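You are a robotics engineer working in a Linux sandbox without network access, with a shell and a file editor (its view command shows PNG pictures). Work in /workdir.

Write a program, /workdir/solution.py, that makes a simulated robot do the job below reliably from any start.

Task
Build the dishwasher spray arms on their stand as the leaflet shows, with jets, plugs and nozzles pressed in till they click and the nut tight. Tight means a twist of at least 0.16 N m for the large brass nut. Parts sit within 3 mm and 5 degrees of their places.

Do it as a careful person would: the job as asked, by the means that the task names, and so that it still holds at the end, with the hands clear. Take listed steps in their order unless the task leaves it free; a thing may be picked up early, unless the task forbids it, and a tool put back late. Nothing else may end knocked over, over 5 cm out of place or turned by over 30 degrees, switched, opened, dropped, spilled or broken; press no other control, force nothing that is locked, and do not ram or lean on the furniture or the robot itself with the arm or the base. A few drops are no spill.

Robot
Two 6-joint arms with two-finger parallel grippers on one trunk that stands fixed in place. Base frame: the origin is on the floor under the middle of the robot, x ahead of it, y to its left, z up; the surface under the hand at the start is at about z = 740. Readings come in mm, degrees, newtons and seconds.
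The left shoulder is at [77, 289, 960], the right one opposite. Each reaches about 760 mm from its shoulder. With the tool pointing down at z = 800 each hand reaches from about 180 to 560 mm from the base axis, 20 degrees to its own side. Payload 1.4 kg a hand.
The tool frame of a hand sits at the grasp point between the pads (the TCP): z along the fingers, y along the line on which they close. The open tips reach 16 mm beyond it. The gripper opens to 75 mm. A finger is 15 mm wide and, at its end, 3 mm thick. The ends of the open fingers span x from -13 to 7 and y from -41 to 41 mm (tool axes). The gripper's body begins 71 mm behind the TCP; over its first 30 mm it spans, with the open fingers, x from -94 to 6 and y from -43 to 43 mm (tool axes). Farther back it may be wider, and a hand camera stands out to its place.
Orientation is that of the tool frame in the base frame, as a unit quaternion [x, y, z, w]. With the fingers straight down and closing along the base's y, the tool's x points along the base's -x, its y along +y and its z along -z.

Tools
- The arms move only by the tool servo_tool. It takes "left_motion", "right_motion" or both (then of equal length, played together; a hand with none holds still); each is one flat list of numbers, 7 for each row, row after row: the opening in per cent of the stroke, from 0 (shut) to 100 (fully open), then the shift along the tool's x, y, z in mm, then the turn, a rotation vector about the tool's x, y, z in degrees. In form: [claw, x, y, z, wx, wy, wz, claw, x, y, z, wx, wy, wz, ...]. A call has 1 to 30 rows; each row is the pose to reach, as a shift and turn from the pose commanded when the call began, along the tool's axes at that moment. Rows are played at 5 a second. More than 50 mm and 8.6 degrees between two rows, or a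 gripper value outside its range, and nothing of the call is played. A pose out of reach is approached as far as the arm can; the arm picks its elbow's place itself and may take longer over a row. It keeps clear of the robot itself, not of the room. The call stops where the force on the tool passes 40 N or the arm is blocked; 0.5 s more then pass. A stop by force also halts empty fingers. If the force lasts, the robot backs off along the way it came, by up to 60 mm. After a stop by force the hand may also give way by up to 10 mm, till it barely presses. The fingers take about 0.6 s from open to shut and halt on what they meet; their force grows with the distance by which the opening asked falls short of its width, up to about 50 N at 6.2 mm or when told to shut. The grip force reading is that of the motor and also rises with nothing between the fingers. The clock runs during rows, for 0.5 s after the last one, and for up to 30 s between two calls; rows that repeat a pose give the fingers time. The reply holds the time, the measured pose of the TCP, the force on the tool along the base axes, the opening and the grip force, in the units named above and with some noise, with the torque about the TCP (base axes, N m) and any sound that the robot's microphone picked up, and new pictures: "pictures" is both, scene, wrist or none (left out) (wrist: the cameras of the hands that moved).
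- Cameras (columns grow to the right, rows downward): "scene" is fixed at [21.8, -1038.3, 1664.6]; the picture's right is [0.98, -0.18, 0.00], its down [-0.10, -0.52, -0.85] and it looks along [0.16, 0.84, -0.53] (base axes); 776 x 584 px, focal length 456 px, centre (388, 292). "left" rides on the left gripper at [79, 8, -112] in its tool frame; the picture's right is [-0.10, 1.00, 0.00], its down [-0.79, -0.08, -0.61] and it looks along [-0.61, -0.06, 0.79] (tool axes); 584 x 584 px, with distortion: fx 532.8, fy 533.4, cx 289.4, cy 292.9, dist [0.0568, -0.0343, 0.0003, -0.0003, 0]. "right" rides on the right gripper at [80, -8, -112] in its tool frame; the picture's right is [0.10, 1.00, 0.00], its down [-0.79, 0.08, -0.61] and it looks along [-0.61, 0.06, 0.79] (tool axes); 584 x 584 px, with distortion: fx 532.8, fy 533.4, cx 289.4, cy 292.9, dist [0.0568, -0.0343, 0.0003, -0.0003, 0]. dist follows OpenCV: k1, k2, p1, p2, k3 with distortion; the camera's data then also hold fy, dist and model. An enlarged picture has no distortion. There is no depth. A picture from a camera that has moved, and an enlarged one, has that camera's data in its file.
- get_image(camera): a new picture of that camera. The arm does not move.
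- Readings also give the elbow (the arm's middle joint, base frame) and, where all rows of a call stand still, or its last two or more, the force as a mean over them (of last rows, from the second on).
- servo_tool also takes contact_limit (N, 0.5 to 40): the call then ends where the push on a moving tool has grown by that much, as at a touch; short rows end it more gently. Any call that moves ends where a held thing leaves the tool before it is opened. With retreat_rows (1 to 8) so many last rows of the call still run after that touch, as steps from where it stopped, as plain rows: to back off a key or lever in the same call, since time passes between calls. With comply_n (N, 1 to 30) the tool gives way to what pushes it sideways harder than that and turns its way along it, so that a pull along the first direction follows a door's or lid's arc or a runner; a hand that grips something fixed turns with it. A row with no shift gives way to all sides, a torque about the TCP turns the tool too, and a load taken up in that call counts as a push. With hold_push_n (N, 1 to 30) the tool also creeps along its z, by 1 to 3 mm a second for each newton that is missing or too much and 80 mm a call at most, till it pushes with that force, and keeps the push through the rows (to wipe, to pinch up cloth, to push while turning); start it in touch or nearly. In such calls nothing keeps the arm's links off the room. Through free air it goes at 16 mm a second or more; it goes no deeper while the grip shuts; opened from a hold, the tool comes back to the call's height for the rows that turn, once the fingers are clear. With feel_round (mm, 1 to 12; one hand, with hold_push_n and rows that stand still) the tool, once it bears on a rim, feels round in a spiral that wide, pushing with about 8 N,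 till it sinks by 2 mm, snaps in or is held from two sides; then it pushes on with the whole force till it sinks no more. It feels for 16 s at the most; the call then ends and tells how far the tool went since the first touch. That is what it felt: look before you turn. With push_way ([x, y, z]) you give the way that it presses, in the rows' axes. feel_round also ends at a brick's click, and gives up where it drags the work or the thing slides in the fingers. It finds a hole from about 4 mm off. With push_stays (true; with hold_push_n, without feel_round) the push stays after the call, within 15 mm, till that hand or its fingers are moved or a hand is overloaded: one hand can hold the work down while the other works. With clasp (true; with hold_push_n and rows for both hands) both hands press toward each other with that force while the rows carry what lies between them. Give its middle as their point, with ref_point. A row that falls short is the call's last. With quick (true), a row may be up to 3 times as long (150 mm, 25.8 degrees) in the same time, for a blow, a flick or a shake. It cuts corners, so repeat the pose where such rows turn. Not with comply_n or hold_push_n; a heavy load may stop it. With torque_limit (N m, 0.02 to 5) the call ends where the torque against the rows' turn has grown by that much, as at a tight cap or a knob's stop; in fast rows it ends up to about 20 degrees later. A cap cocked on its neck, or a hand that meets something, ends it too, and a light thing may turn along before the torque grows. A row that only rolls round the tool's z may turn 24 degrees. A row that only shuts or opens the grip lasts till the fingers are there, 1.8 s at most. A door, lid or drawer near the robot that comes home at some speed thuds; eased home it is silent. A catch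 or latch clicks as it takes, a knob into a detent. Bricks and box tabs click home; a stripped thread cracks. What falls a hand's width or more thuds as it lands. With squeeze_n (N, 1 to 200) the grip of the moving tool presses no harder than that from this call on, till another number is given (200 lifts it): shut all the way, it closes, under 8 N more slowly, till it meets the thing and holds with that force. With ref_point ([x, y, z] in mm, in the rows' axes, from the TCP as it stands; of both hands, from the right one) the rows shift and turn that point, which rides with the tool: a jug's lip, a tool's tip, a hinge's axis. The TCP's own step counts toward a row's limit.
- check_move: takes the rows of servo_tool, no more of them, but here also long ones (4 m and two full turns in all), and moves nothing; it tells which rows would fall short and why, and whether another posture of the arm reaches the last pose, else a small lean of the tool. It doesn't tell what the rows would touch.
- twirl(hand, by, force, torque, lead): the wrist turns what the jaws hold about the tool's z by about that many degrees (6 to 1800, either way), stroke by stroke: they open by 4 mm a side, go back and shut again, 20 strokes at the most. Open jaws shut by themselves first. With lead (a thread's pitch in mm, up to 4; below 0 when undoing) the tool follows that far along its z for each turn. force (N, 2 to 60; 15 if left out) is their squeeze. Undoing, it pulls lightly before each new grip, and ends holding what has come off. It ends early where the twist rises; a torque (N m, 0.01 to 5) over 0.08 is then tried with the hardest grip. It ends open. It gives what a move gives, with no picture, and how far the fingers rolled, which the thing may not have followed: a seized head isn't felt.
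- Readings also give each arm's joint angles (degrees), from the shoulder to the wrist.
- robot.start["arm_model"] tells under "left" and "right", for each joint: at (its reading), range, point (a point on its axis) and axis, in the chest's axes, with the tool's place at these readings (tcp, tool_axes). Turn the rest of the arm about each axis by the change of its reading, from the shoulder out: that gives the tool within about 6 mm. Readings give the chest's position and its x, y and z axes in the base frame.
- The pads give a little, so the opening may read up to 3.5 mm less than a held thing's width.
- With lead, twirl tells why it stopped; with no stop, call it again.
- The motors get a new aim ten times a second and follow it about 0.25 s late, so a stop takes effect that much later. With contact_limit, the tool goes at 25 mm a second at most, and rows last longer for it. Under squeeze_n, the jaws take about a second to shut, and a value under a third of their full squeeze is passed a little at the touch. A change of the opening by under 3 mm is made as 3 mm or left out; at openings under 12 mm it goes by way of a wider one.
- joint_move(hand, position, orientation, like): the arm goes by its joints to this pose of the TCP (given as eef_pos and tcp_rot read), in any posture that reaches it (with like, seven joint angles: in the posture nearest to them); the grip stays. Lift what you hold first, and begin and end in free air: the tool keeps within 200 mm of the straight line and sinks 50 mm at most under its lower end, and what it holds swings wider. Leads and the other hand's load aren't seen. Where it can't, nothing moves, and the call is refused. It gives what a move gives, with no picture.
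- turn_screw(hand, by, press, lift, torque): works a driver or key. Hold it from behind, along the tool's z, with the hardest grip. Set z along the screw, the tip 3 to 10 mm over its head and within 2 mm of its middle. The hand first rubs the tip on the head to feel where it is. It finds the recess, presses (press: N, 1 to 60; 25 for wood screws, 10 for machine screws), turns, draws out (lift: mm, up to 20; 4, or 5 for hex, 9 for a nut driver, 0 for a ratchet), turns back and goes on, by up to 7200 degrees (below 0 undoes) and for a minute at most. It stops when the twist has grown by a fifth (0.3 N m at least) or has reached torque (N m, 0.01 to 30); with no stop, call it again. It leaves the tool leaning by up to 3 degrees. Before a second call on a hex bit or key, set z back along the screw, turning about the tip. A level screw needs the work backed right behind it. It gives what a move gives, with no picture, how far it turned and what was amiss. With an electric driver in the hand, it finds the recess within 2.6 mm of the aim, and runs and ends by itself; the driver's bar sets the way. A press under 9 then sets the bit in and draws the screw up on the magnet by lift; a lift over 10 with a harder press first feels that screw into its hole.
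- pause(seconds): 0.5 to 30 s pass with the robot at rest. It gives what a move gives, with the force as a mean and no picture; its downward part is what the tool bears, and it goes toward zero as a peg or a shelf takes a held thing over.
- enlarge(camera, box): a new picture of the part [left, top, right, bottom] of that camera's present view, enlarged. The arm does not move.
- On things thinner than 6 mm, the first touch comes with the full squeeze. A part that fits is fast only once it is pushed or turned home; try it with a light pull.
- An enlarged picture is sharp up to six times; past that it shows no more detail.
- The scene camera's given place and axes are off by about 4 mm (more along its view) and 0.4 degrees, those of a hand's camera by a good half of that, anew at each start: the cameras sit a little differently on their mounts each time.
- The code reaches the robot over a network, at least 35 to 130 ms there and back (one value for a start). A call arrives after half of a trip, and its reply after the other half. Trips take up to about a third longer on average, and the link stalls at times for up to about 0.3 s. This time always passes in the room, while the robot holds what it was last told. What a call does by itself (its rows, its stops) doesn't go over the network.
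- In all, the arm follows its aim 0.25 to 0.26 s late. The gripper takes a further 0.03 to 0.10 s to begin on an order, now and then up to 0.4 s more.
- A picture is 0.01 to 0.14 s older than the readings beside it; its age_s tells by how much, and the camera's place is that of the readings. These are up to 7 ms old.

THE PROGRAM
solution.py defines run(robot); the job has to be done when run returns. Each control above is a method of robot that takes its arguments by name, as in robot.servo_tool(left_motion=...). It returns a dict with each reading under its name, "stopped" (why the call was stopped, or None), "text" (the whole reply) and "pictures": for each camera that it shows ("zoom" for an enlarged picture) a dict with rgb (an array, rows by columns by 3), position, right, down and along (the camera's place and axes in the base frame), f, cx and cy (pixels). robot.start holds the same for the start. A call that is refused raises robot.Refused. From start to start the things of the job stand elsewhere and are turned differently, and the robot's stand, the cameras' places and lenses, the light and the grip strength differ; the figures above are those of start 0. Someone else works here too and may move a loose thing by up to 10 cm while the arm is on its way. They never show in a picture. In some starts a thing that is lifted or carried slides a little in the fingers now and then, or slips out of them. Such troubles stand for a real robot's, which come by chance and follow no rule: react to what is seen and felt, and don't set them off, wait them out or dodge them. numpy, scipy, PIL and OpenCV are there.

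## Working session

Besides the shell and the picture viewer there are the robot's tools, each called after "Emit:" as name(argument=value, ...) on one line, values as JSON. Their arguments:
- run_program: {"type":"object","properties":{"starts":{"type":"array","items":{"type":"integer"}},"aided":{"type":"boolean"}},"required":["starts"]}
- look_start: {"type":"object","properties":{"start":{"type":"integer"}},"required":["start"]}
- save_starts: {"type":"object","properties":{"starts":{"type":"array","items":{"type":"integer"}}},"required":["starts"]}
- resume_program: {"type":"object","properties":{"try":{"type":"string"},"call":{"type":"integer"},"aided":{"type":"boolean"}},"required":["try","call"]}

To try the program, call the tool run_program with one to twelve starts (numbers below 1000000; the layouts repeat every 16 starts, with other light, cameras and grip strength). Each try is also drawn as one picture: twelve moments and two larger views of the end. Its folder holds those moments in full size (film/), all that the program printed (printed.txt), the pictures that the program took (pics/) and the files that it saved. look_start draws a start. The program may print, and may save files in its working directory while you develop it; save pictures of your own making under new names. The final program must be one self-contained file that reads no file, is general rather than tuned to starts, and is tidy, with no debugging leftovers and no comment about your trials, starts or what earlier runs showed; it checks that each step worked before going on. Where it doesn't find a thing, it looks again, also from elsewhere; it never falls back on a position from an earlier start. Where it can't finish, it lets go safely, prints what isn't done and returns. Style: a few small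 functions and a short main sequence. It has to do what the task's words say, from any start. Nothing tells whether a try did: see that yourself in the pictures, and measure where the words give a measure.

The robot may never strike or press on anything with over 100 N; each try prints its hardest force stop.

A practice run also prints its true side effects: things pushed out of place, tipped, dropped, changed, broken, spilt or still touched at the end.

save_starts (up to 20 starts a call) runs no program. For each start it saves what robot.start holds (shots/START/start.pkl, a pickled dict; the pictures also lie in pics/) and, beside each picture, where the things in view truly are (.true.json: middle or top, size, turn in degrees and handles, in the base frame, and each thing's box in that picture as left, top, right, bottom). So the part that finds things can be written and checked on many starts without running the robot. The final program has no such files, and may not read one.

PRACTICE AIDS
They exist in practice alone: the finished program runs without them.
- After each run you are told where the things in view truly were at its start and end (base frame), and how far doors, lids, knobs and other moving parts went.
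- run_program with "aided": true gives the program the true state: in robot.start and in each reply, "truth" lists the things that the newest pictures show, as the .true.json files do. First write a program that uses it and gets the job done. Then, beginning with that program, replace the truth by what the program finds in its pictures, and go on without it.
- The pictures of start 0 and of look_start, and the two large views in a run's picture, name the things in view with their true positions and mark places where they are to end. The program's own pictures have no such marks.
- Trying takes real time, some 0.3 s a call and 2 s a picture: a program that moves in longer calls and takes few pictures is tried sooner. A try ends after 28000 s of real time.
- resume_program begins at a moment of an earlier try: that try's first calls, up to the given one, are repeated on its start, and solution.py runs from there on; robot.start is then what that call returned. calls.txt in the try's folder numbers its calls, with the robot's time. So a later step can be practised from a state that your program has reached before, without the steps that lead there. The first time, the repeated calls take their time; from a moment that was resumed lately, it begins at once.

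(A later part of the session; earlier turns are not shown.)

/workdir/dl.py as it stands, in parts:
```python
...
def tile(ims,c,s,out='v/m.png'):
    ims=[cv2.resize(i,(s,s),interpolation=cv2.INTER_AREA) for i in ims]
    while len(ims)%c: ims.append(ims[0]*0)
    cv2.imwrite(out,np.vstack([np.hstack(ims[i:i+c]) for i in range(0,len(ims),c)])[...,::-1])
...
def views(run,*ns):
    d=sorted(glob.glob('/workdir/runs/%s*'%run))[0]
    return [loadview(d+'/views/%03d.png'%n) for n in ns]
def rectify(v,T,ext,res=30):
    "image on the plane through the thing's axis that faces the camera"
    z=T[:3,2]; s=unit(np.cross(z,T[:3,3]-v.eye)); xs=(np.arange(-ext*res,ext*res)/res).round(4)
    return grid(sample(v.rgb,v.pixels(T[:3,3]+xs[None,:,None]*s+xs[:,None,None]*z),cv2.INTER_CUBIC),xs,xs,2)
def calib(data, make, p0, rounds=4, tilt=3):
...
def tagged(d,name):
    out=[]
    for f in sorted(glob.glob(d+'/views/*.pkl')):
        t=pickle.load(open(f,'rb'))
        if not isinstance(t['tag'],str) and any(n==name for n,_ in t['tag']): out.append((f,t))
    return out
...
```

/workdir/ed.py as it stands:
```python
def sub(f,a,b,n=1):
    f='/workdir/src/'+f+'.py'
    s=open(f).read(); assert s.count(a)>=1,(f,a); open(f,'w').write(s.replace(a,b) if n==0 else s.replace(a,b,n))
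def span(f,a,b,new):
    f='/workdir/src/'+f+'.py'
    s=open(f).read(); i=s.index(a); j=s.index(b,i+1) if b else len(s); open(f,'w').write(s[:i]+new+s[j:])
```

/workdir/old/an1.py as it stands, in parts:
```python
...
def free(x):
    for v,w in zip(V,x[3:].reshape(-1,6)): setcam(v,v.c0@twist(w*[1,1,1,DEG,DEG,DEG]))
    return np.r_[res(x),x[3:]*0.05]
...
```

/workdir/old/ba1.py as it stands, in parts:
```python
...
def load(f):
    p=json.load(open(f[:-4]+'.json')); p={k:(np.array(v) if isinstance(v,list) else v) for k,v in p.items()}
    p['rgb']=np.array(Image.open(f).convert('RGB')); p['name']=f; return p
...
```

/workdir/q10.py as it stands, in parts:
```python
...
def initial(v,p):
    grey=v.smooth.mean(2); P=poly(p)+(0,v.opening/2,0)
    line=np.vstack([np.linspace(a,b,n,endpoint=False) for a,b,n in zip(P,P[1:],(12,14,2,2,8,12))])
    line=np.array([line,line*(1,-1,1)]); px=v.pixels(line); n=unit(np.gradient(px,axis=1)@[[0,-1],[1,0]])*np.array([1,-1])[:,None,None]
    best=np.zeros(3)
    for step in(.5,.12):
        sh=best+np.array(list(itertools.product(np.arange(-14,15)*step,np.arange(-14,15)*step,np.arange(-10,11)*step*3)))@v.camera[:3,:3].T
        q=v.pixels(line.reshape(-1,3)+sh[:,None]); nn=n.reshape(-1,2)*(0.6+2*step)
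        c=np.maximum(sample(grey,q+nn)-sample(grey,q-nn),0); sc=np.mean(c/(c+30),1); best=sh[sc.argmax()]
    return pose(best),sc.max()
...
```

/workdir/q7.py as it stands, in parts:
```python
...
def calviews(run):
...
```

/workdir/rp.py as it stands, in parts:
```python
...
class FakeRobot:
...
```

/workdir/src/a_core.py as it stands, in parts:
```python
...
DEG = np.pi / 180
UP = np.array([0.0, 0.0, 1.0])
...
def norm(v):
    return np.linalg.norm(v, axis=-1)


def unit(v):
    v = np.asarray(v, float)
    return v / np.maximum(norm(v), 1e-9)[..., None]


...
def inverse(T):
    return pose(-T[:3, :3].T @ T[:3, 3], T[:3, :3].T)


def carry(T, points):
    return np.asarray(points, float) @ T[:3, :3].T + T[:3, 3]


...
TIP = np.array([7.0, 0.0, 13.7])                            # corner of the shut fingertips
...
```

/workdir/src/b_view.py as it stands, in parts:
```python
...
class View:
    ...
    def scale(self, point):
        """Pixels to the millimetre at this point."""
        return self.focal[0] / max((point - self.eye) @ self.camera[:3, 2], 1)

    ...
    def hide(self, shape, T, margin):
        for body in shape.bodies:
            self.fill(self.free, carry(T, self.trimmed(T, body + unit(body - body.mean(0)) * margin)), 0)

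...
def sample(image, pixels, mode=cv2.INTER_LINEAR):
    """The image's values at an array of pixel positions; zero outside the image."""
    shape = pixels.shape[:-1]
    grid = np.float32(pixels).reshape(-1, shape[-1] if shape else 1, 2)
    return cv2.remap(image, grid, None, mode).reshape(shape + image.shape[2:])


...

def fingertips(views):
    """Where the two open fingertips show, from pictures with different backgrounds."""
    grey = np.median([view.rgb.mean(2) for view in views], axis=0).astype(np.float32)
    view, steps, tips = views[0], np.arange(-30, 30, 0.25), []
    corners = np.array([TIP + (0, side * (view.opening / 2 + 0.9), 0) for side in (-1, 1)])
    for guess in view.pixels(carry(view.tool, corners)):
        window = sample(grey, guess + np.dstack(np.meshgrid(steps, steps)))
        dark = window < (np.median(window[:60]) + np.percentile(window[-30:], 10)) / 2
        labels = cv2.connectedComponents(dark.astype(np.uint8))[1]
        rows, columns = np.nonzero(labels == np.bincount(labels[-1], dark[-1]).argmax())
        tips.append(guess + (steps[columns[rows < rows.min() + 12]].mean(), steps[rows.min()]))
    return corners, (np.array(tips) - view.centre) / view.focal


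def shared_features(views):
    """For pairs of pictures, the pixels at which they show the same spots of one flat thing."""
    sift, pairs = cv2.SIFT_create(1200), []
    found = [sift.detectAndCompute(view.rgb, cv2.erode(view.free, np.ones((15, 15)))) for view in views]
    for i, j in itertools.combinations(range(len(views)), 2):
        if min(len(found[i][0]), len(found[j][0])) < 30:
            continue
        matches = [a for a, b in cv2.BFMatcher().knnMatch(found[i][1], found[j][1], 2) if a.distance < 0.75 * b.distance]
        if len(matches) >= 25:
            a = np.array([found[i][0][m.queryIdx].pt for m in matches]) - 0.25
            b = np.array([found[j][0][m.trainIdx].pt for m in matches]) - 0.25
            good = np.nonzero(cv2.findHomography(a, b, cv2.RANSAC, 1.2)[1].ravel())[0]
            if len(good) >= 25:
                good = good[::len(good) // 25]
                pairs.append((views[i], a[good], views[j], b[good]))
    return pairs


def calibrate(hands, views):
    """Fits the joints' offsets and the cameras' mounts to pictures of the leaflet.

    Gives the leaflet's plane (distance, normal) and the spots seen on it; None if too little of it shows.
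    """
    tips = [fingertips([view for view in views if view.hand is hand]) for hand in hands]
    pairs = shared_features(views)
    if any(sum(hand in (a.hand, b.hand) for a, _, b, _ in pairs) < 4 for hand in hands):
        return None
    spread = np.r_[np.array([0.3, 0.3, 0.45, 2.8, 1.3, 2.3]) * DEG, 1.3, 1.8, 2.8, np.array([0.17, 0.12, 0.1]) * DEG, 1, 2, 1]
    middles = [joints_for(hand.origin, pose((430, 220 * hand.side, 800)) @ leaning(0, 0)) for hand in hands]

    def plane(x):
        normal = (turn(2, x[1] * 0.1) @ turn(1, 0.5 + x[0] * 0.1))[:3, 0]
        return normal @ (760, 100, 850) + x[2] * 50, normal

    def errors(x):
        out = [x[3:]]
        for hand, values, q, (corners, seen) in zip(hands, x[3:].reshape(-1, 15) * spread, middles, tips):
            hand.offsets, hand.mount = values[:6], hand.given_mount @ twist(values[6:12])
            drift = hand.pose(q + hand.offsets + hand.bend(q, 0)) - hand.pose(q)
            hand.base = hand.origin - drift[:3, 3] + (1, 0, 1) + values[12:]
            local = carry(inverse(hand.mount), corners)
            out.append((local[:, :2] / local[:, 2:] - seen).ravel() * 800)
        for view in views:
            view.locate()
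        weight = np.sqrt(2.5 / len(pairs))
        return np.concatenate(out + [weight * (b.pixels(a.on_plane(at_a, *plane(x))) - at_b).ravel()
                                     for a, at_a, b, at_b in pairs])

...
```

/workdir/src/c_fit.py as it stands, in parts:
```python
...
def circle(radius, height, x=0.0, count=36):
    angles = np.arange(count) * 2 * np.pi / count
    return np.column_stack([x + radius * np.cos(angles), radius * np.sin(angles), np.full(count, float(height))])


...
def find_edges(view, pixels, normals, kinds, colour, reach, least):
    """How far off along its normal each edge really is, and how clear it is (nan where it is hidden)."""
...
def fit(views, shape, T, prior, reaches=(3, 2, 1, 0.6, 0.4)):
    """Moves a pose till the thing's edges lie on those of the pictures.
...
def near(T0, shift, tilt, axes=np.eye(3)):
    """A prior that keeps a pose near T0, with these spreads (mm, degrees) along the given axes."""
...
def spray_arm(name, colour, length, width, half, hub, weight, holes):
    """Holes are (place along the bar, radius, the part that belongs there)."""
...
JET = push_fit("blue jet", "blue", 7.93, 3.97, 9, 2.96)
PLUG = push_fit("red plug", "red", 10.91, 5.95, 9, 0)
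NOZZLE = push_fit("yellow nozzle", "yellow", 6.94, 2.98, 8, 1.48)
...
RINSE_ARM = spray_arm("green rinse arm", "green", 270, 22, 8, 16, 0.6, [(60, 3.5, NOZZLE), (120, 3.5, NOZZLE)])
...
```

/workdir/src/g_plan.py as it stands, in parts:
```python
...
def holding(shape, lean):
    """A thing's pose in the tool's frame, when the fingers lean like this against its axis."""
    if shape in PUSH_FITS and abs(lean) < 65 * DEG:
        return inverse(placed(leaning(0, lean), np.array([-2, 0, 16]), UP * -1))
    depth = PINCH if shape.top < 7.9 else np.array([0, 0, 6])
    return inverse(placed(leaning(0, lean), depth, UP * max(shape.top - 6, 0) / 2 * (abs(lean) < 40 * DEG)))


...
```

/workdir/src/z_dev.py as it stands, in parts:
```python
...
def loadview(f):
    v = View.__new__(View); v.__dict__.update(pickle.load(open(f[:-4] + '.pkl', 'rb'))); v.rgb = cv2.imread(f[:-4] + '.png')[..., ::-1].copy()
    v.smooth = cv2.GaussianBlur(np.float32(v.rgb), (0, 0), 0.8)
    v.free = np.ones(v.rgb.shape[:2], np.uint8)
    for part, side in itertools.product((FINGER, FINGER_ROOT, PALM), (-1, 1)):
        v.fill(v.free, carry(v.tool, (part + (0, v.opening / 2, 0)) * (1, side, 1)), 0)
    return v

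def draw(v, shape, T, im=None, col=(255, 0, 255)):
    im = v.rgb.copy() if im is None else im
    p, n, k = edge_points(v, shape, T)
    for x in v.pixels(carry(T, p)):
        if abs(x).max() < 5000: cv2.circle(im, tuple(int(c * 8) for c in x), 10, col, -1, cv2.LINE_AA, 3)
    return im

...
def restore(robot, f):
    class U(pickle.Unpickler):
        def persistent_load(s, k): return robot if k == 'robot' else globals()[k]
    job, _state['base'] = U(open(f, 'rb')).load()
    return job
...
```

View /workdir/v/m.png

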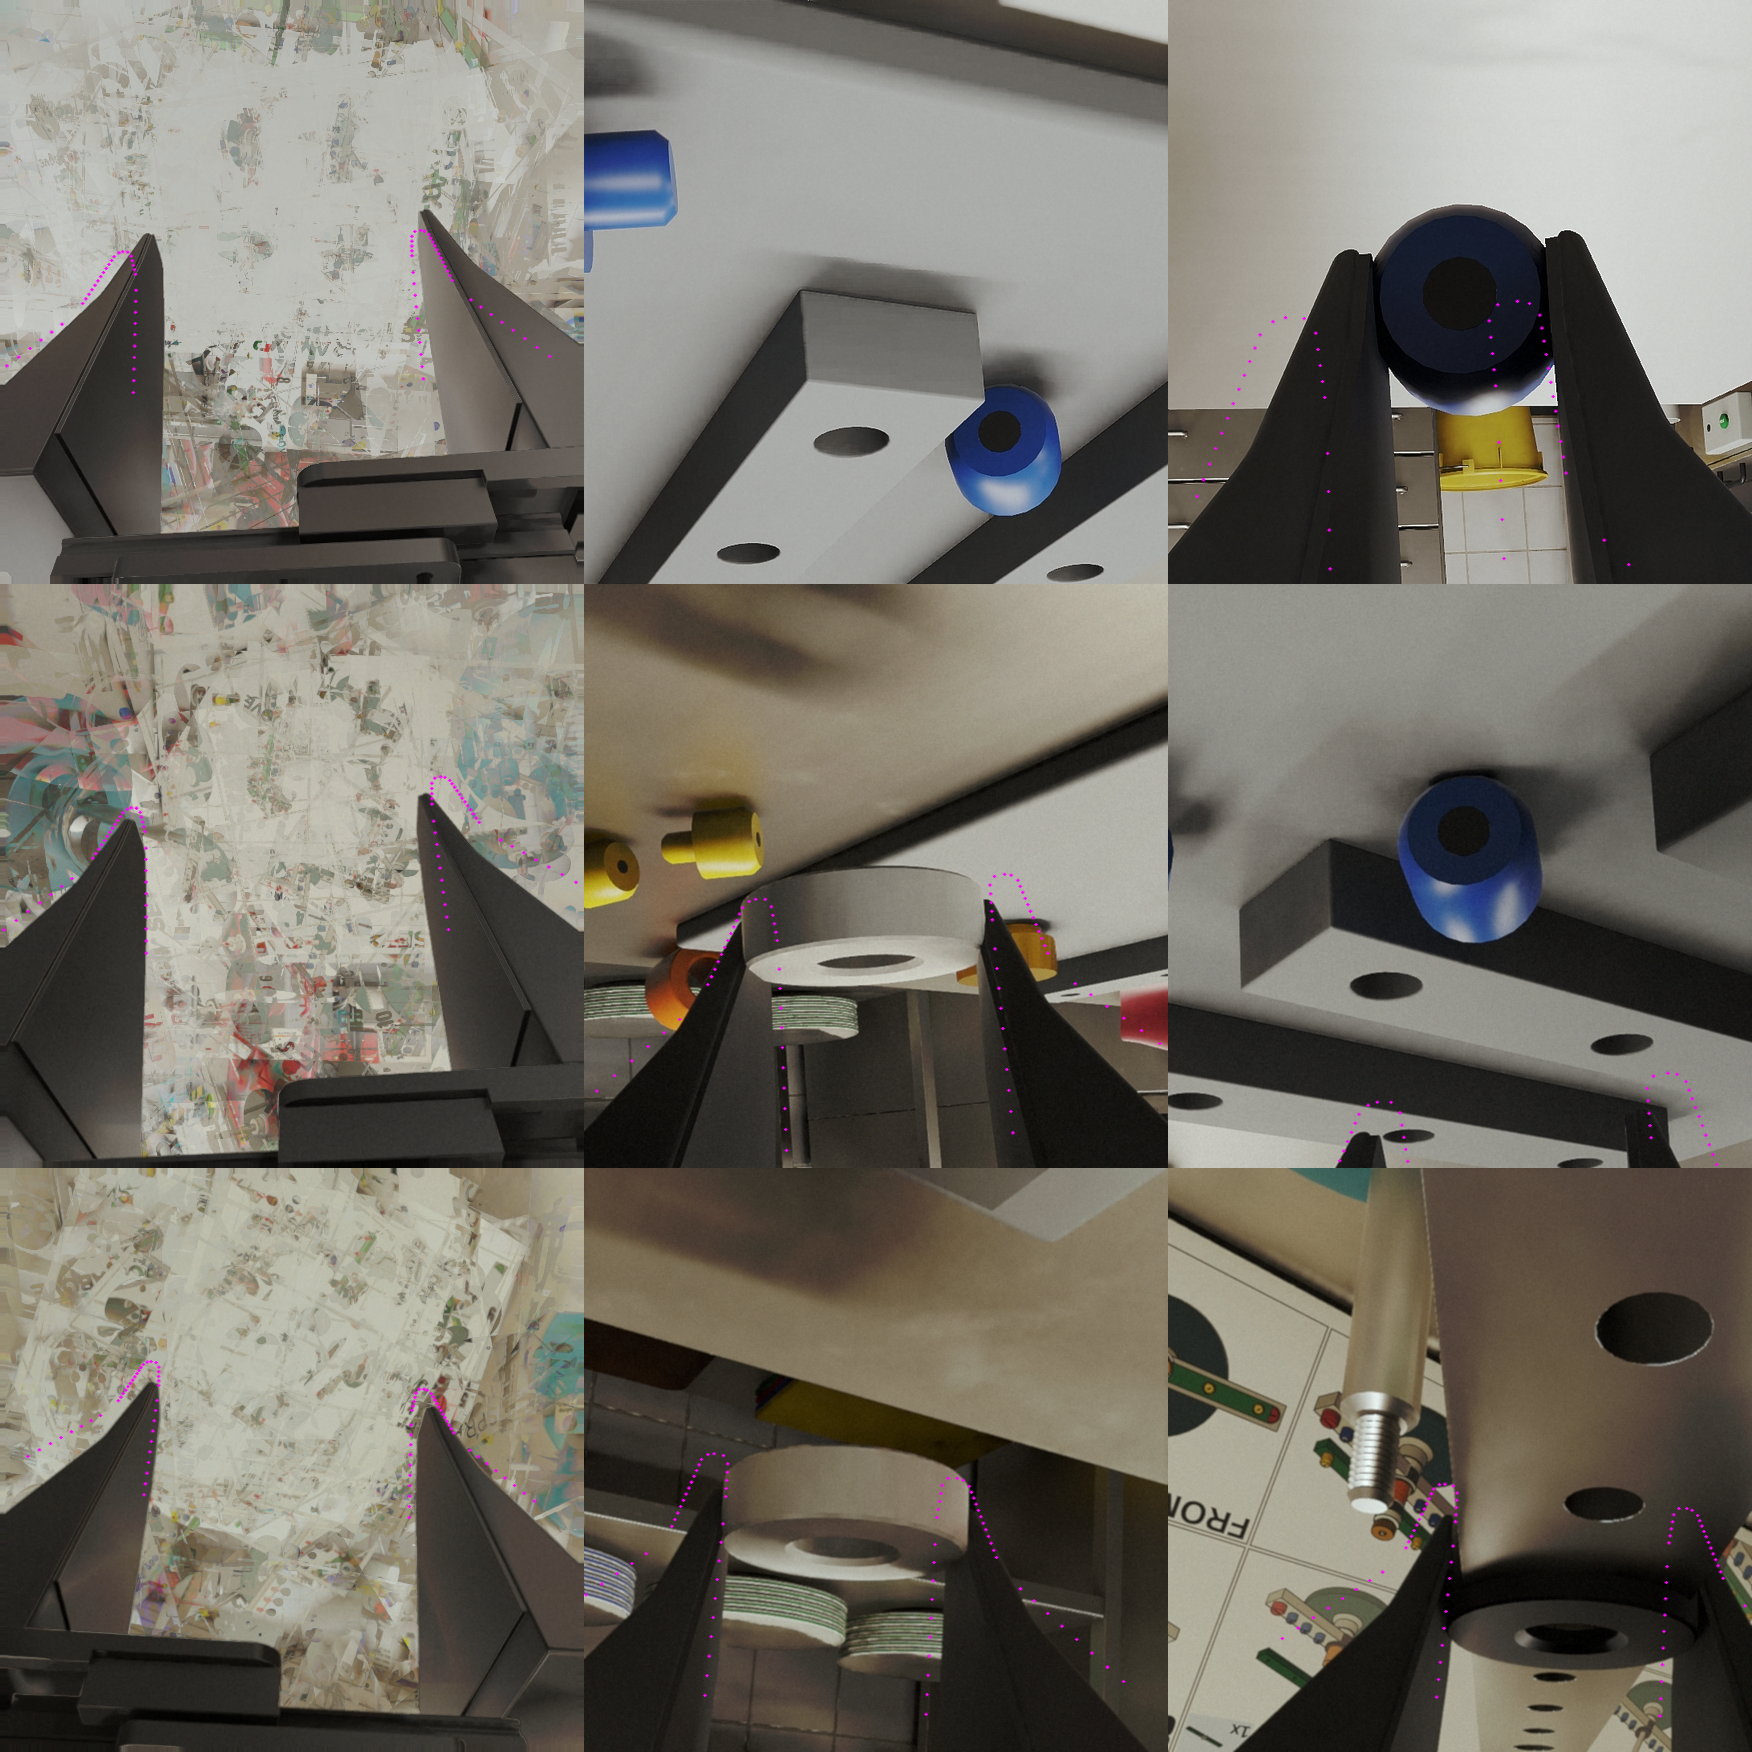

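```bash
cd /workdir; sed -i 's/\*np.array(\[1,-1\])\[:,None,None\]/*np.array([-1,1])[:,None,None]/' q10.py; timeout 550 python q10.py | tr '\n' ';' | sed 's/  */ /g'
```

```text
0.48 0.46 0.47 0.42 0.48 0.5 0.47 0.42 0.45 0.45 0.5 0.46 0.46 0.45 0.48 0.42 0.45 0.41 0.49 0.46 0.5 0.46 0.47 0.45 0.46 0.37 0.46 0.44 0.49 0.45 0.5 0.45 ;[ 7.44 -12.76 3.02 2.49 0.04 12.85 -4.55 13.18 -26.48 16.54] 0.3510916497348521;[ 7.73 -13.76 3.06 2.51 0.04 12.86 -4.52 13.12 -26.55 16.61] 0.3148152864223739;[ 7.74 -13.77 3.07 2.5 0.05 12.87 -4.53 13.12 -26.55 16.61] 0.3083893563982564;[ 7.74 -13.78 3.07 2.51 0.05 12.86 -4.53 13.11 -26.54 16.61] 0.30644836982779855;40 l 1 [-0.22 -0.93 -7.89] [-0.11 -0.18 -0.18];40 r 0 [ 0.42 3.17 -2.86] [ 0.13 -0.28 -0.16];41 l 2 [0.29 0.29 2.27] [ 0.03 -0. 0.18];41 r 2 [ 1.3 1.68 -0.97] [-0. -0.14 -0.07];42 l 1 [ 0.33 -1.51 -8.03] [ 0.09 -0.26 -0.23];42 r 1 [-3.59 -0.38 -6.29] [ 0.01 -0.05 -0.1 ];43 l 0 [ 3.08 -1.13 -0.36] [-0.06 -0.05 -0.06];43 r 1 [ 1.24 0.38 -7.13] [ 0.25 -0.25 0.08];44 l 0 [-0.89 -1.31 0.32] [-0.02 -0.2 0.13];44 r 2 [ 1.61 -0.45 -3.69] [ 0.01 -0.29 -0.02];45 l 1 [ 2.1 -1.41 -1.17] [-0.15 -0.15 -0.14];45 r 1 [ 0.2 -0.76 0.63] [ 0.27 -0.34 0.24];46 l 1 [-0.29 0.63 -3.61] [-0.07 -0.22 -0.25];46 r 1 [-1.63 1.47 -4.23] [-0.09 -0.1 -0.1 ];47 l 0 [ 0.99 1.16 -3.47] [-0.01 0.25 -0.05];47 r 2 [-4.07 -0.19 -1.89] [ 0.14 -0.2 -0.18];48 l 4 [ 1.09 0.41 -5.59] [ 0.09 -0.07 -0.11];48 r 4 [ 1.14 -0.53 -3.37] [ 0.02 -0.01 -0.11];49 l 6 [-1.18 0.14 -3.13] [ 0.2 -0.07 -0.07];49 r 3 [ 1.87 2.36 -5.45] [ 0.11 -0.15 -0.06];50 l 5 [ 1.09 2.37 -6.64] [-0.09 0. -0.02];50 r 4 [-1.07 -0.62 -4.72] [0.19 0.01 0.06];51 l 4 [ 3.32 -0.61 4.42] [-0.17 0.03 -0.07];51 r 0 [-0.45 0.56 -0.28] [ 0.18 -0.17 0.09];52 l 4 [ 1.77 1.42 -2.64] [-0.19 -0.31 0. ];52 r 2 [-1.88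 -0.84 0.75] [-0.3 -0.34 0.03];53 l 0 [-1.45 -2.08 0.61] [ 0.15 -0.02 -0.18];53 r 1 [-0.92 1.62 -6.2 ] [ 0.14 -0.17 -0.1 ];54 l 5 [-1.62 -3.23 -0.8 ] [-0.04 -0.22 0.04];54 r 2 [0.28 1.06 0.58] [-0.02 -0.1 0.22];55 l 2 [-1.44 1.38 5.05] [ 0.06 0.05 -0.03];55 r 4 [ 0.35 -0.62 -4.92] [-0.22 -0.16 -0.02];[ 0.05 0.11 -2.52] [1.67 1.39 3.33];
```

```bash
cd /workdir; python - <<'EOF'
from ed import *
span('b_view','def fingertips(views):','def shared_features','''FINGER_EDGE = np.array([(7, 16.6, -35), (7, 7.74, -13.8), (7, 3.07, 12.7), (7, 2.5, 13.7), (7, 0, 12.87),
                        (-4.53, 0, 13.11), (-26.5, 0, -15)]) + (0, 36.9, 0)      # the outline of an open finger


def fingertips(views):
    """Where the fingertips are in the camera's frame, by their dark outline in pictures with different backgrounds."""
    view, grey = views[0], np.median([view.smooth.mean(2) for view in views], axis=0).astype(np.float32)
    edge = np.vstack([np.linspace(*ends, endpoint=False) for ends in zip(FINGER_EDGE, FINGER_EDGE[1:], (12, 14, 2, 2, 8, 12))])
    edges = [carry(view.tool, edge * (1, side, 1)) for side in (-1, 1)]
    outward = np.vstack([unit(np.gradient(view.pixels(edge), axis=0) @ [[0, 1], [-1, 0]]) * side for edge, side in zip(edges, (-1, 1))])
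    shift, steps = np.zeros(3), np.array(list(itertools.product(range(-14, 15), range(-14, 15), range(-30, 31, 3))))
    for step in (0.5, 0.12):
        shifts = shift + steps * step
        pixels = view.pixels(np.vstack(edges) + (shifts @ view.camera[:3, :3].T)[:, None])
        outside, inside = (sample(grey, pixels + outward * (0.6 + 2 * step) * way) for way in (1, -1))
        contrast = np.maximum(outside - inside, 0)
        shift = shifts[np.argmax(np.mean(contrast / (contrast + 30), axis=1))]
    return carry(inverse(view.hand.mount), TIP) + shift


''')
sub('b_view',"for hand, values, q, (corners, seen) in zip(","for hand, values, q, seen in zip(")
sub('b_view','''            local = carry(inverse(hand.mount), corners)
            out.append((local[:, :2] / local[:, 2:] - seen).ravel() * 800)
''','''            out.append((carry(inverse(hand.mount), TIP) - seen) / (0.12, 0.12, 0.4))
''')
sub('b_view',"1.3, 1.8, 2.8, np.array","1.7, 1.6, 3.4, np.array")
sub('g_plan',"np.array([-2, 0, 16])","np.array([-1.2, 0, 14.3])")
EOF
cat > q11.py <<'EOF'
__name__='x'
exec(open('q7.py').read())
for run in sorted(glob.glob('runs/038*')):
    B,V=calviews(run[5:]); t=time.time()
    sh=[fingertips([v for v in V if v.hand is h])-carry(inverse(h.mount),TIP) for h in B.hands]
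    r=calibrate(B.hands,V)
    O,_=restore(FakeRobot(run),run+'/cp_01.pkl')
    for h,o,s in zip(B.hands,O.hands,sh): print(run[-2:],h.name[0],-s,(inverse(h.given_mount)@h.mount)[:3,3],(h.offsets-o.offsets)/DEG,h.base-o.base)
print(time.time()-t)
EOF
timeout 500 python q11.py
```

```text
48 l [ 1. -0. -3.] [ 0.55  0.09 -2.83] [-0.14 -0.14  0.51 -0.36 -0.06 -0.17] [1.44 0.82 1.44]
48 r [ 1.12 -0.86 -0.78] [ 1.08 -0.79 -0.87] [ 0.02 -0.02  0.13 -0.07 -0.01 -0.12] [ 0.52  0.24 -0.15]
49 l [-1.26 -0.38 -0.  ] [-1.85 -0.25  0.19] [ 0.01 -0.06  0.39 -0.26 -0.05  0.01] [1.22 0.12 1.48]
49 r [ 1.88  1.88 -2.28] [ 2.01  2.18 -2.46] [ 0.02  0.   -0.1   0.14 -0.07 -0.06] [-0.07 -0.14 -0.83]
50 l [ 1.12  1.88 -3.78] [ 1.18  1.3  -3.94] [-0.18  0.03  0.13 -0.16 -0.04 -0.16] [0.06 1.31 1.25]
50 r [-1.   -1.12 -1.86] [-1.   -1.29 -1.69] [-0.09  0.07 -0.24  0.18 -0.04 -0.13] [-0.26  0.69 -0.98]
51 l [ 3.24 -1.    7.14] [ 3.42 -1.03  7.04] [-0.12  0.02  0.07 -0.18  0.09 -0.21] [-0.42  1.61  1.16]
51 r [-0.38  0.14  2.22] [-0.73  0.37  2.14] [-0.06 -0.13 -0.03 -0.02  0.01 -0.32] [-0.44 -0.44 -1.54]
52 l [1.76 1.   0.36] [1.66 1.68 0.32] [-0.08 -0.13  0.26 -0.06 -0.05 -0.16] [0.98 0.6  0.54]
52 r [-1.76 -1.24  3.72] [-1.17 -0.44  3.8 ] [ 0.01  0.04  0.   -0.05  0.04 -0.14] [ 0.07 -0.12 -0.19]
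53 l [-1.62 -2.62  3.72] [-2.2  -2.59  3.84] [-0.07 -0.07  0.44 -0.4  -0.12 -0.14] [1.11 1.92 1.49]
53 r [-0.88  1.24 -3.36] [-0.72  1.3  -3.58] [ 0.02  0.04 -0.   -0.01 -0.   -0.22] [ 0.01 -1.11 -0.03]
54 l [-1.62 -3.5   1.86] [-1.52 -3.22  1.77] [ 0.   -0.18 -0.04  0.1   0.1  -0.16] [-0.53  0.14 -0.69]
54 r [0.38 0.62 3.  ] [0.59 0.7  2.82] [-0.16 -0.1  -0.16  0.13  0.04 -0.37] [-0.8   0.8  -1.79]
55 l [-1.5   1.12  7.14] [-1.88  0.98  7.17] [-0.19 -0.02  0.19 -0.12 -0.   -0.2 ] [0.6  2.42 1.  ]
55 r [ 0.38 -1.14 -2.22] [ 0.84 -1.11 -2.37] [-0.05  0.15 -0.09  0.03  0.02 -0.11] [ 0.21 -0.82  0.18]
16.545068502426147
```

```bash
cd /workdir; for s in 55 54 49; do grep -h "" runs/038_start$s/notes.txt | sed -n '/===== 14/,$p' | grep -v " load yel" | cut -c1-150 | head -28 | awk '/landing/{printf " L %s %s\n",$4,$5; next} /measure/{printf "%s",$0; next} {print}' | sed 's/  */ /g'; done
```

```text
[301 707s] ===== 14 nozzle 1 cpu 117
[301 707s] holes [0.3 0.63 0.26 7. ]
[301 707s] direct yellow nozzle [ 424.46 -330.71 754.91] 0.9 right
[303 712s] refit yellow nozzle [ 425.46 -335.8 754.92] [ 1. -5.09 0.01] [ 0.17 -0.08 -0.05] 0.86
[308 717s] gripped right 0.96 12.2 [-0.74 0.28 0.86]
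[310 720s] setting right 0.46 -45.6
[313 729s] measure [-2.5 0.66 15.23] [0.63 0.32] [-2.46 -1.64 -5.54] [ 0.01 -0.13 57.3 ] 0.82 L 7.1 15.23
[316 734s] measure [-0.64 0.7 4.29] [-5.39 -1.07] [-1.99 -1.13 -5.61] [ 0.05 -0.18 57.3 ] 0.85 L 1.87 4.29
[321 740s] measure [-0.81 0.7 3.76] [-5.93 -0.61] [-1.38 -0.91 -5.34] [ 0.07 -0.21 57.3 ] 0.84 L 1.87 3.76
[326 746s] measure [-0.21 5.29 2.99] [-6.42 0.29] [-1.52 -1.52 -5.7 ] [ 0.06 -0.25 57.3 ] 0.84 L 5.28 3.01
[331 752s] measure [-1.15 3.78 3.49] [-6.16 3.66] [-1.21 -1.68 -6.9 ] [ 0.06 -0.32 57.29] 0.84 L 4.23 3.5
[336 759s] measure [-0.71 0.82 3.22] [-5.37 6.23] [-0.22 -2.24 -7.43] [ 0.04 -0.38 57.29] 0.79 L 1.7 3.22
[341 765s] measure [-1.64 -4.46 2.2 ] [-5.18 3.19] [-0.7 -1.52 -7.39] [ 0.06 -0.45 57.29] 0.77 L 4.98 2.16
[347 774s] push 7 [ -2.62 -6.81 -19.86] [-0.2, -1.7, 7.7] 12.2
[348 776s] push 13 [ -3.24 -6.91 -23.52] [0.2, 0.9, 13.8] 12.2
[349 778s] push 17 [ -3.39 -6.5 -25.68] [0.5, 1.0, 18.7] 12.2
[350 780s] push 21 [ -4.08 -6.33 -27.25] [-0.9, -0.9, 22.9] 12.2
[354 786s] measure [-1.81 0.22 8.38] [-5.16 0.67] [-1.91 -1.21 -5.72] [-0. -0.09 57.3 ] 0.84 L 4.36 8.38
[357 790s] measure [ -0.22 -17.77 0.35] [-5.75 1.47] [-2.01 -0.24 -4.91] [-0.02 -0.09 57.3 ] 0.34 L 17.72 0.33
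[275 607s] ===== 14 nozzle 1 cpu 102
[275 610s] holes [1.88 1.75 1.94 1.75] -75 [0.65 1.81 0.3 1.81]
[275 610s] swing 130.24 55.24
[280 625s] angle green rinse arm 54.08 [ 2.01 -0.59 -0.33] 0.71
[280 625s] colours [] []
[280 627s] angle steel wash arm 131.53 [-0.19 0.48 -0.2 ] 0.75
[280 627s] colours [1. 0. 0.31] [0. 0.31 0. ]
[280 627s] swing 54.08 55.24
[280 627s] holes [0.64 1.81 0.29 1.83]
[280 627s] direct yellow nozzle [ 532.25 -143.03 747.01] 1.05 right
[283 634s] refit yellow nozzle [ 532.14 -143.87 745.82] [-0.1 -0.84 -1.19] [-0.74 -0.06 -0.07] 0.84
[289 639s] gripped right 0.99 12.2 [-0.74 -0.41 0.47]
[291 642s] setting right 0.21 -46.16
[293 648s] measure [ 0.03 2.11 17.11] [-0.29 0.96] [ 1.5 -2.08 -1.73] [ 0.09 -0.13 57.3 ] 0.8 L 3.8 17.11
[298 654s] measure [ 0.13 -10.03 2.35] [-5.96 1.12] [ 1.9 -2.95 -1.16] [ 0.15 -0.21 57.3 ] 0.8 L 10.15 2.3
[303 660s] measure [-1.18 -0.61 5.09] [-4.62 -5.14] [ 2.38 -2.43 -1.8 ] [ 0.23 -0.28 57.29] 0.82 L 2.39 5.08
[308 667s] measure [1.17 7.23 2.81] [-5.59 -5.13] [ 1.26 -3.57 -1.58] [ 0.31 -0.33 57.29] 0.86 L 7.12 2.87
[313 673s] measure [-0.49 4.5 1.77] [-5.62 1.69] [ 1.66 -4.1 -1.89] [ 0.38 -0.38 57.29] 0.88 L 4.49 1.82
[318 680s] measure [-1.39 1.33 4.49] [-6.14 1.4 ] [ 2.32 -3.91 -2.31] [ 0.45 -0.46 57.29] 0.89 L 2.55 4.5
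[321 684s] measure [-0.3 5.75 5.34] [-5.66 3.83] [ 3.53 -4.86 -4.69] [ 0.43 -0.55 57.29] 0.81 L 5.69 5.41
[327 692s] push 7 [ 3.69 -7.88 -19.2 ] [-0.4, 2.1, 7.6] 12.2
[285 671s] ===== 14 nozzle 1 cpu 109
[285 672s] holes [7. 1.96 7. 1.8 ] 45 [7. 2.17 7. 0.56]
[285 672s] swing 150.2 195.2
[290 685s] angle green rinse arm -164.17 [ 0.69 -0.03 0.13] 0.72
[290 685s] colours [] []
[290 687s] angle steel wash arm -1.21 [-1.18 0.18 -0.1 ] 0.58
[290 687s] colours [0. 0.15 0. ] [0. 0. 0.15]
[290 687s] swing -164.17 195.2
[290 687s] holes [7. 2.23 7. 0.53]
[290 687s] direct yellow nozzle [ 471.74 -441.86 746.95] 1.07 right
[293 693s] refit yellow nozzle [ 471.21 -441.92 747.7 ] [-0.53 -0.06 0.76] [ 0. -0.85 -0.17] 0.85
[299 698s] gripped right 0.18 12.2 [-4.08 -1.02 -1.19]
[301 701s] setting right 0.64 -44.69
[304 710s] measure [ 1.06 1.58 20.94] [ 0.22 -0.09] [-0.36 0.83 -5.24] [-0.12 -0.07 57.3 ] 0.77 L 5.82 20.93
[309 717s] measure [ 0.99 -0.36 5.85] [6.35 0. ] [ 0.76 -0.22 -5.37] [-0.18 -0.09 57.3 ] 0.82 L 1.9 5.84
[314 724s] measure [2.41 1.24 1.01] [ 6.13 -0.36] [ 0.58 -0.09 -6.98] [-0.25 -0.13 57.3 ] 0.82 L 2.71 1.0
[319 729s] measure [ 0.83 -7.4 2.28] [6.53 0.09] [ 0.51 0.51 -6.01] [-0.33 -0.09 57.29] 0.79 L 7.3 2.27
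[324 735s] measure [1.16 1.21 1.35] [ 8.43 -4.18] [-0.02 0.98 -6.07] [-0.41 -0.02 57.29] 0.8 L 1.76 1.35
[329 742s] measure [ 0.5 -10.47 0.49] [ 8.68 -5.18] [-0.15 0.18 -4.54] [-0.4 0.01 57.29] 0.29[329 742s] TROUBLE the green rinse arm is not where it was
[332 750s] find stand 0.6
[332 751s] angle green rinse arm -153.69 [ 3.85 1.1 -2.17] 0.86
[332 751s] colours [] []
```

```bash
cd /workdir; cat > q12.py <<'EOF'
exec(open('dl.py').read())
def grab(run,arm,part,n):
    d=glob.glob('runs/%s*'%run)[0]; out=[]
    for f,t in tagged(d,arm.name):
        if len(t['tag'])==2 and t['tag'][0][0]==part.name:
            (pn,P),(an,A)=t['tag']; rel=inverse(A)@P
            hole=min(arm.holes,key=lambda h:norm(h[0]-rel[:3,3]))[0]; off=carry(rel,UP*part.bottom)-hole
            if off[2]>4.5 and norm(off[:2])<5: out.append((f,P,A,off))
    return out[:n]
if __name__=='__main__':
  data=[];dn=[]
  for run in ('038_start48','038_start49','038_start50','038_start54','038_start55'):
    for f,P,A,off in grab(run,RINSE_ARM,NOZZLE,3):
        v=loadview(f[:-4]+'.png'); v.hide(NOZZLE,P,.6); data.append((v,A))
        v=loadview(f[:-4]+'.png'); v.free[:]=1; dn.append((v,P))
  def mk(p):
    s=spray_arm('g','green',2*p[0],2*p[1],8,16,.6,[(60,p[2],NOZZLE),(120,p[2],NOZZLE)]); s.bodies[0][s.bodies[0][:,2]<0,2]=p[3]; return s
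  p,Ts=calib(data,mk,[135,11,3.5,-8],tilt=.5)
  print(np.array([(T-A)[:3,3]@v.camera[:3,2] for T,(v,A) in zip(Ts,data)]))
  ims=[draw(v,mk(p),T,draw(v,NOZZLE,P)) for (v,_),T,(_,P) in zip(data,Ts,dn)][::3]
  ims+=[rectify(v,P,12,24) for v,P in dn[:3]]
  tile(ims,4,500)
EOF
timeout 500 python q12.py
```

```text
[136.28  11.1    3.68  -8.84] +- [0.13 0.05 0.02 0.44] [0.92 0.93 0.89 0.92 0.92 0.93 0.89 0.73 0.36 0.96 0.94 0.88 0.89 0.89 0.88]
[ 1.44  2.24  1.83 -1.17 -0.77  1.45  2.01  1.5  -0.13  1.6   1.65  0.63  1.14  1.97  2.53]
```

View /workdir/v/m.png

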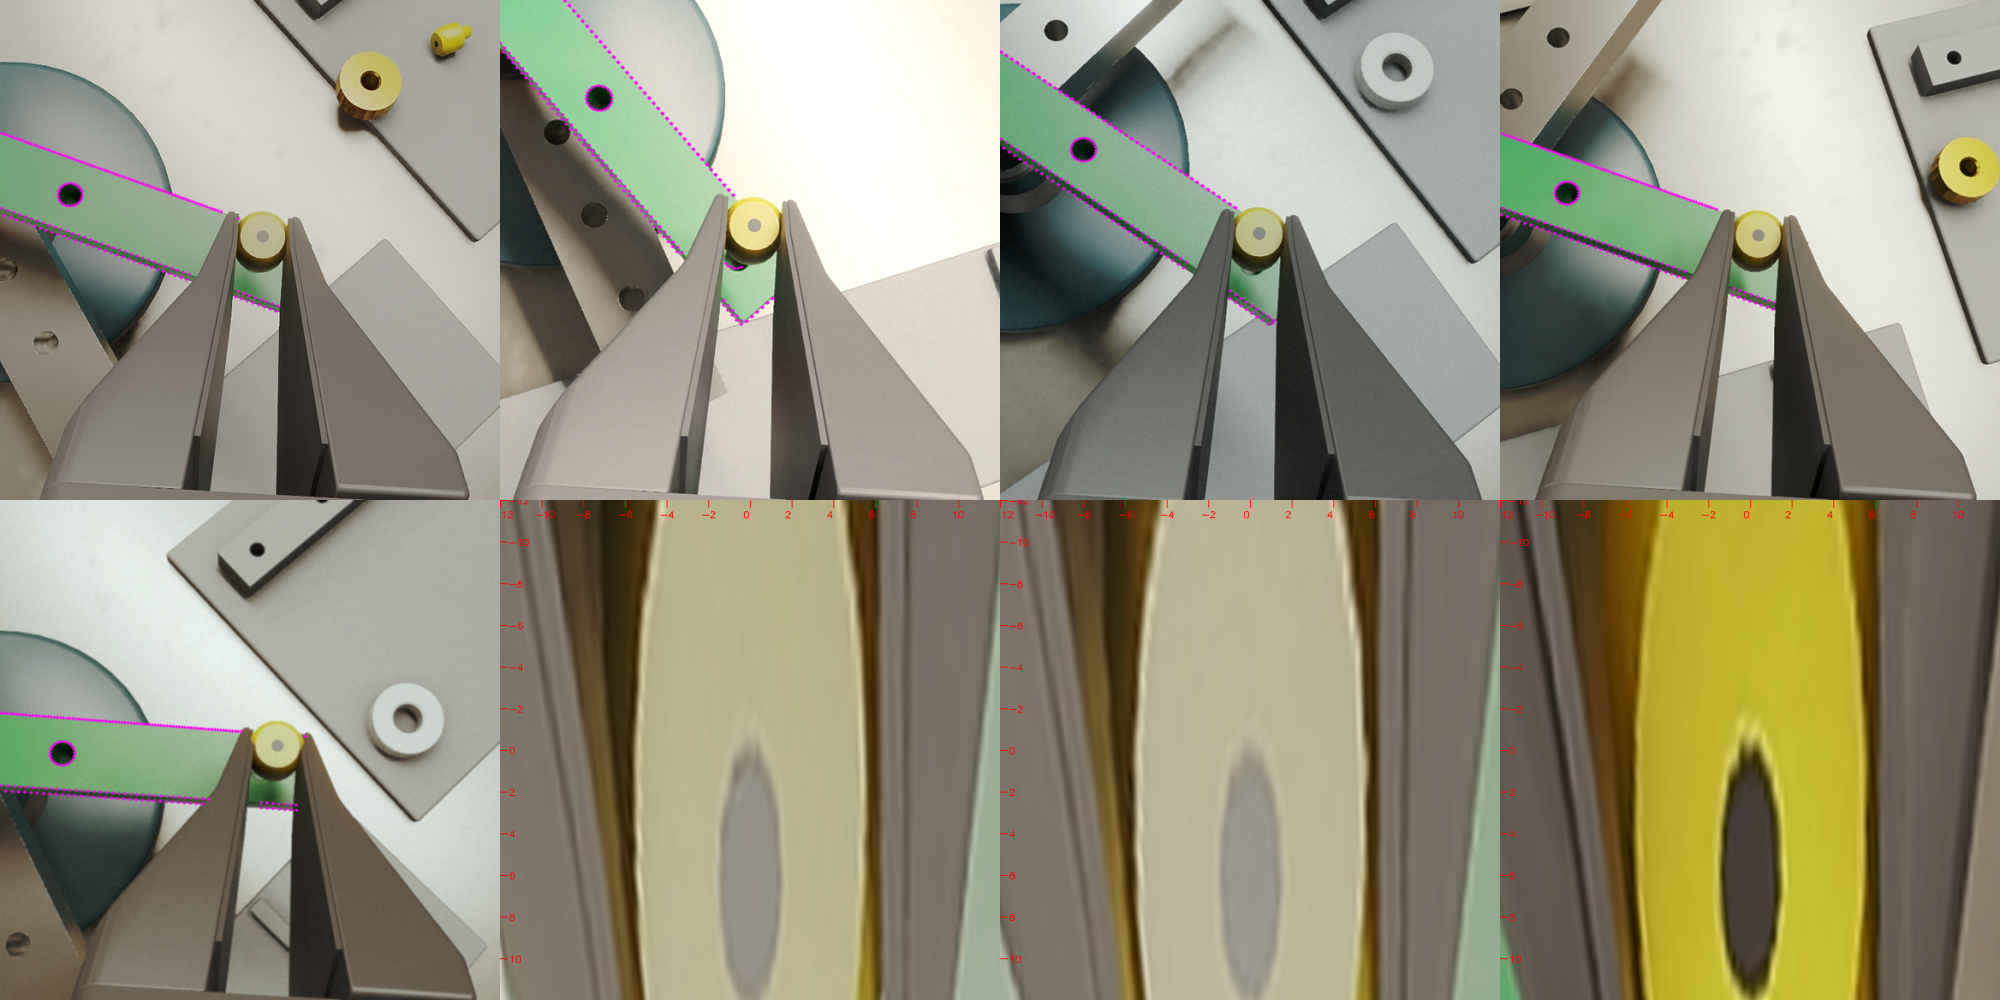

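```bash
cd /workdir; python - <<'EOF'
import json,glob
seen={}
for f in glob.glob('shots/*/pics/*.true.json'):
    j=json.load(open(f)); j=j if isinstance(j,list) else j.get('things',j)
    for t in j: seen.setdefault(t['name'],t.get('size'))
print(seen)
EOF
for s in 48 49 50 54 55; do grep -h "load yel" runs/038_start$s/notes.txt | head -4 | cut -c1-120; done
cat > q13.py <<'EOF'
exec(open('dl.py').read())
for part in (NOZZLE,JET,PLUG):
  for d in sorted(glob.glob('runs/038*')):
    for f,t in [x for x in tagged(d,part.name) if len(x[1]['tag'])==1 and x[1]['opening']<part.width][:1]:
        v=loadview(f[:-4]+'.png'); v.free[:]=1; P=t['tag'][0][1]; out=[]
        P,_=fit([v],part,P,near(P,(3,3,3),(1,1,1)),(.4,.3))
        for name,loops in (('top',part.rims[:1]),('mark',part.rims[3:]),('wide',[(circle(part.radius,4),1,'any')])):
            for loop,_,_ in loops:
                L=np.vstack([loop,(loop+np.roll(loop,1,0))/2*[1/np.cos(5*DEG)]*1]); L[:,2]=loop[0,2]
                px=v.pixels(carry(P,L)); n=unit(px-px.mean(0)); sc=v.scale(carry(P,L[0]))
                sh,cl=find_edges(v,px,n,np.array(['any']*len(px)),None,.35*sc,0); ok=cl>.3
                if name=='wide': ok&=n[:,1]<-.3
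                out.append('%s %.2f %+.3f(%d)'%(name,norm(loop[0,:2]),np.median(sh[ok])/sc if ok.any() else np.nan,ok.sum()))
        print(d[-2:],part.name[:4],'px/mm %.0f'%sc,(inverse(v.tool)@P)[:3,3],*out)
EOF
python q13.py
```

```text
{'spray arm stand': [156.0, 156.0, 145.0], 'white bearing ring': [36.0, 36.0, 10.0], 'steel wash arm': [300.0, 40.0, 22.0], 'orange spacer': [28.0, 28.0, 30.0], 'green rinse arm': [270.0, 32.0, 16.0], 'blue wash jet': [16.0, 16.0, 21.0], 'red end plug': [22.0, 22.0, 21.0], 'yellow rinse nozzle': [14.0, 14.0, 20.0], 'large brass nut': [32.0, 32.0, 15.0], 'arm rest board': [310.0, 100.0, 14.0], 'wash jet board': [200.0, 190.0, 20.0]}
[372 769s] load yellow nozzle [-1.33  0.26 14.06] [-0.2   0.26 -0.41] [0.1  0.16 0.08] 0.77 1 12.2
[374 776s] load yellow nozzle [-1.52  0.28 14.36] [-0.19  0.02  0.29] [ 0.09  0.58 -0.08] 0.89 1 12.2
[379 781s] load yellow nozzle [-1.48  0.3  14.22] [ 0.05  0.02 -0.14] [ 0.02 -0.46 -0.15] 0.84 1 12.2
[384 787s] load yellow nozzle [-1.56  0.29 14.39] [-0.09 -0.01  0.17] [0.17 0.58 0.01] 0.82 1 12.2
[301 701s] load yellow nozzle [-1.67 -0.12 13.9 ] [ 0.31 -0.12 -0.69] [0.16 0.58 0.23] 0.8 1 12.2
[304 709s] load yellow nozzle [-1.81 -0.13 14.09] [-0.14 -0.01  0.19] [0.21 0.54 0.18] 0.86 1 12.2
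[309 716s] load yellow nozzle [-1.8  -0.12 14.11] [0.01 0.   0.02] [-0.05  0.16 -0.12] 0.84 1 12.2
[314 723s] load yellow nozzle [-1.74 -0.14 13.93] [ 0.06 -0.02 -0.18] [ 0.14 -0.43  0.07] 0.84 1 12.2
[415 811s] load yellow nozzle [-1.68  0.2  15.54] [-0.51  0.2  -0.19] [0.15 0.38 0.22] 0.79 1 12.2
[418 818s] load yellow nozzle [-1.93  0.23 15.9 ] [-0.25  0.03  0.36] [0.   0.54 0.02] 0.84 1 12.2
[423 824s] load yellow nozzle [-1.81  0.25 15.74] [ 0.12  0.02 -0.16] [-0.12  0.06 -0.11] 0.81 1 12.2
[428 829s] load yellow nozzle [-1.94  0.32 16.02] [-0.14  0.07  0.28] [-0.25  0.57 -0.41] 0.77 1 12.2
[291 642s] load yellow nozzle [-2.36  0.25 15.63] [-0.74  0.25 -0.59] [ 0.09 -0.    0.06] 0.64 1 12.2
[293 648s] load yellow nozzle [-2.48  0.28 15.83] [-0.12  0.02  0.21] [0.09 0.87 0.06] 0.85 1 12.2
[298 654s] load yellow nozzle [-2.67  0.28 16.29] [-0.19  0.    0.46] [-0.27  0.88 -0.32] 0.77 1 12.2
[303 660s] load yellow nozzle [-2.22  0.15 15.34] [ 0.45 -0.13 -0.95] [ 0.5  -1.46  0.56] 0.81 1 12.2
[310 720s] load yellow nozzle [ 0.16 -1.2  14.83] [ 1.05 -1.2  -1.36] [0.23 0.17 0.01] 0.76 1 12.2
[313 728s] load yellow nozzle [-0.13 -1.16 15.25] [-0.29  0.04  0.42] [-0.09  1.09 -0.06] 0.81 1 12.2
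[316 733s] load yellow nozzle [ 0.27 -1.12 14.48] [ 0.39  0.04 -0.77] [-0.46 -0.94 -0.53] 0.79 1 12.2
[321 739s] load yellow nozzle [ 0.29 -1.14 14.41] [ 0.02 -0.02 -0.07] [-0.05 -0.14 -0.09] 0.79 1 12.2
48 yell px/mm 14 [-1.33  0.26 14.06] top 5.46 -0.018(60) mark 1.48 +0.030(72) wide 6.94 -0.030(27)
49 yell px/mm 14 [-1.66 -0.12 13.88] top 5.46 -0.022(72) mark 1.48 +0.027(72) wide 6.94 +0.000(28)
50 yell px/mm 12 [-1.68  0.2  15.54] top 5.46 -0.019(67) mark 1.48 +0.016(72) wide 6.94 -0.005(26)
54 yell px/mm 14 [-2.36  0.25 15.62] top 5.46 -0.005(53) mark 1.48 +0.032(72) wide 6.94 -0.137(27)
55 yell px/mm 15 [ 0.19 -1.21 14.79] top 5.46 -0.028(47) mark 1.48 +0.003(72) wide 6.94 -0.013(29)
48 blue px/mm 12 [-0.47 -0.32 15.33] top 6.45 -0.014(64) mark 2.96 +0.016(61) wide 7.93 -0.033(27)
49 blue px/mm 14 [-1.06 -0.17 14.07] top 6.45 -0.027(66) mark 2.96 -0.001(25) wide 7.93 -0.003(27)
50 blue px/mm 13 [-2.13 -0.4  15.19] top 6.45 -0.019(44) mark 2.96 +0.009(60) wide 7.93 -0.017(27)
51 blue px/mm 12 [-0.65  0.41 15.09] top 6.45 -0.026(61) mark 2.96 -0.004(30) wide 7.93 -0.005(27)
52 blue px/mm 11 [ 0.51 -0.83 15.53] top 6.45 -0.011(51) mark 2.96 +0.010(72) wide 7.93 -0.034(28)
54 blue px/mm 11 [-0.63 -0.09 13.86] top 6.45 -0.034(47) mark 2.96 -0.028(22) wide 7.93 +0.005(26)
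55 blue px/mm 14 [-2.35 -1.17 15.83] top 6.45 -0.018(44) mark 2.96 +nan(0) wide 7.93 -0.030(24)
48 red  px/mm 10 [-0.88 -0.32 14.01] top 9.43 -0.023(51) wide 10.91 +0.097(14)
49 red  px/mm 9 [-1.36 -0.23 15.48] top 9.43 -0.000(48) wide 10.91 -0.056(29)
50 red  px/mm 10 [-3.05 -0.26 15.04] top 9.43 -0.027(56) wide 10.91 +0.030(14)
51 red  px/mm 11 [-2.7   0.35 14.35] top 9.43 -0.014(48) wide 10.91 +0.017(13)
52 red  px/mm 9 [-1.32 -0.8  15.95] top 9.43 -0.013(50) wide 10.91 -0.056(29)
54 red  px/mm 9 [-1.56 -0.25 15.38] top 9.43 +0.002(49) wide 10.91 -0.048(29)
55 red  px/mm 9 [-2.49 -0.04 14.65] top 9.43 -0.017(53) wide 10.91 -0.046(29)
```

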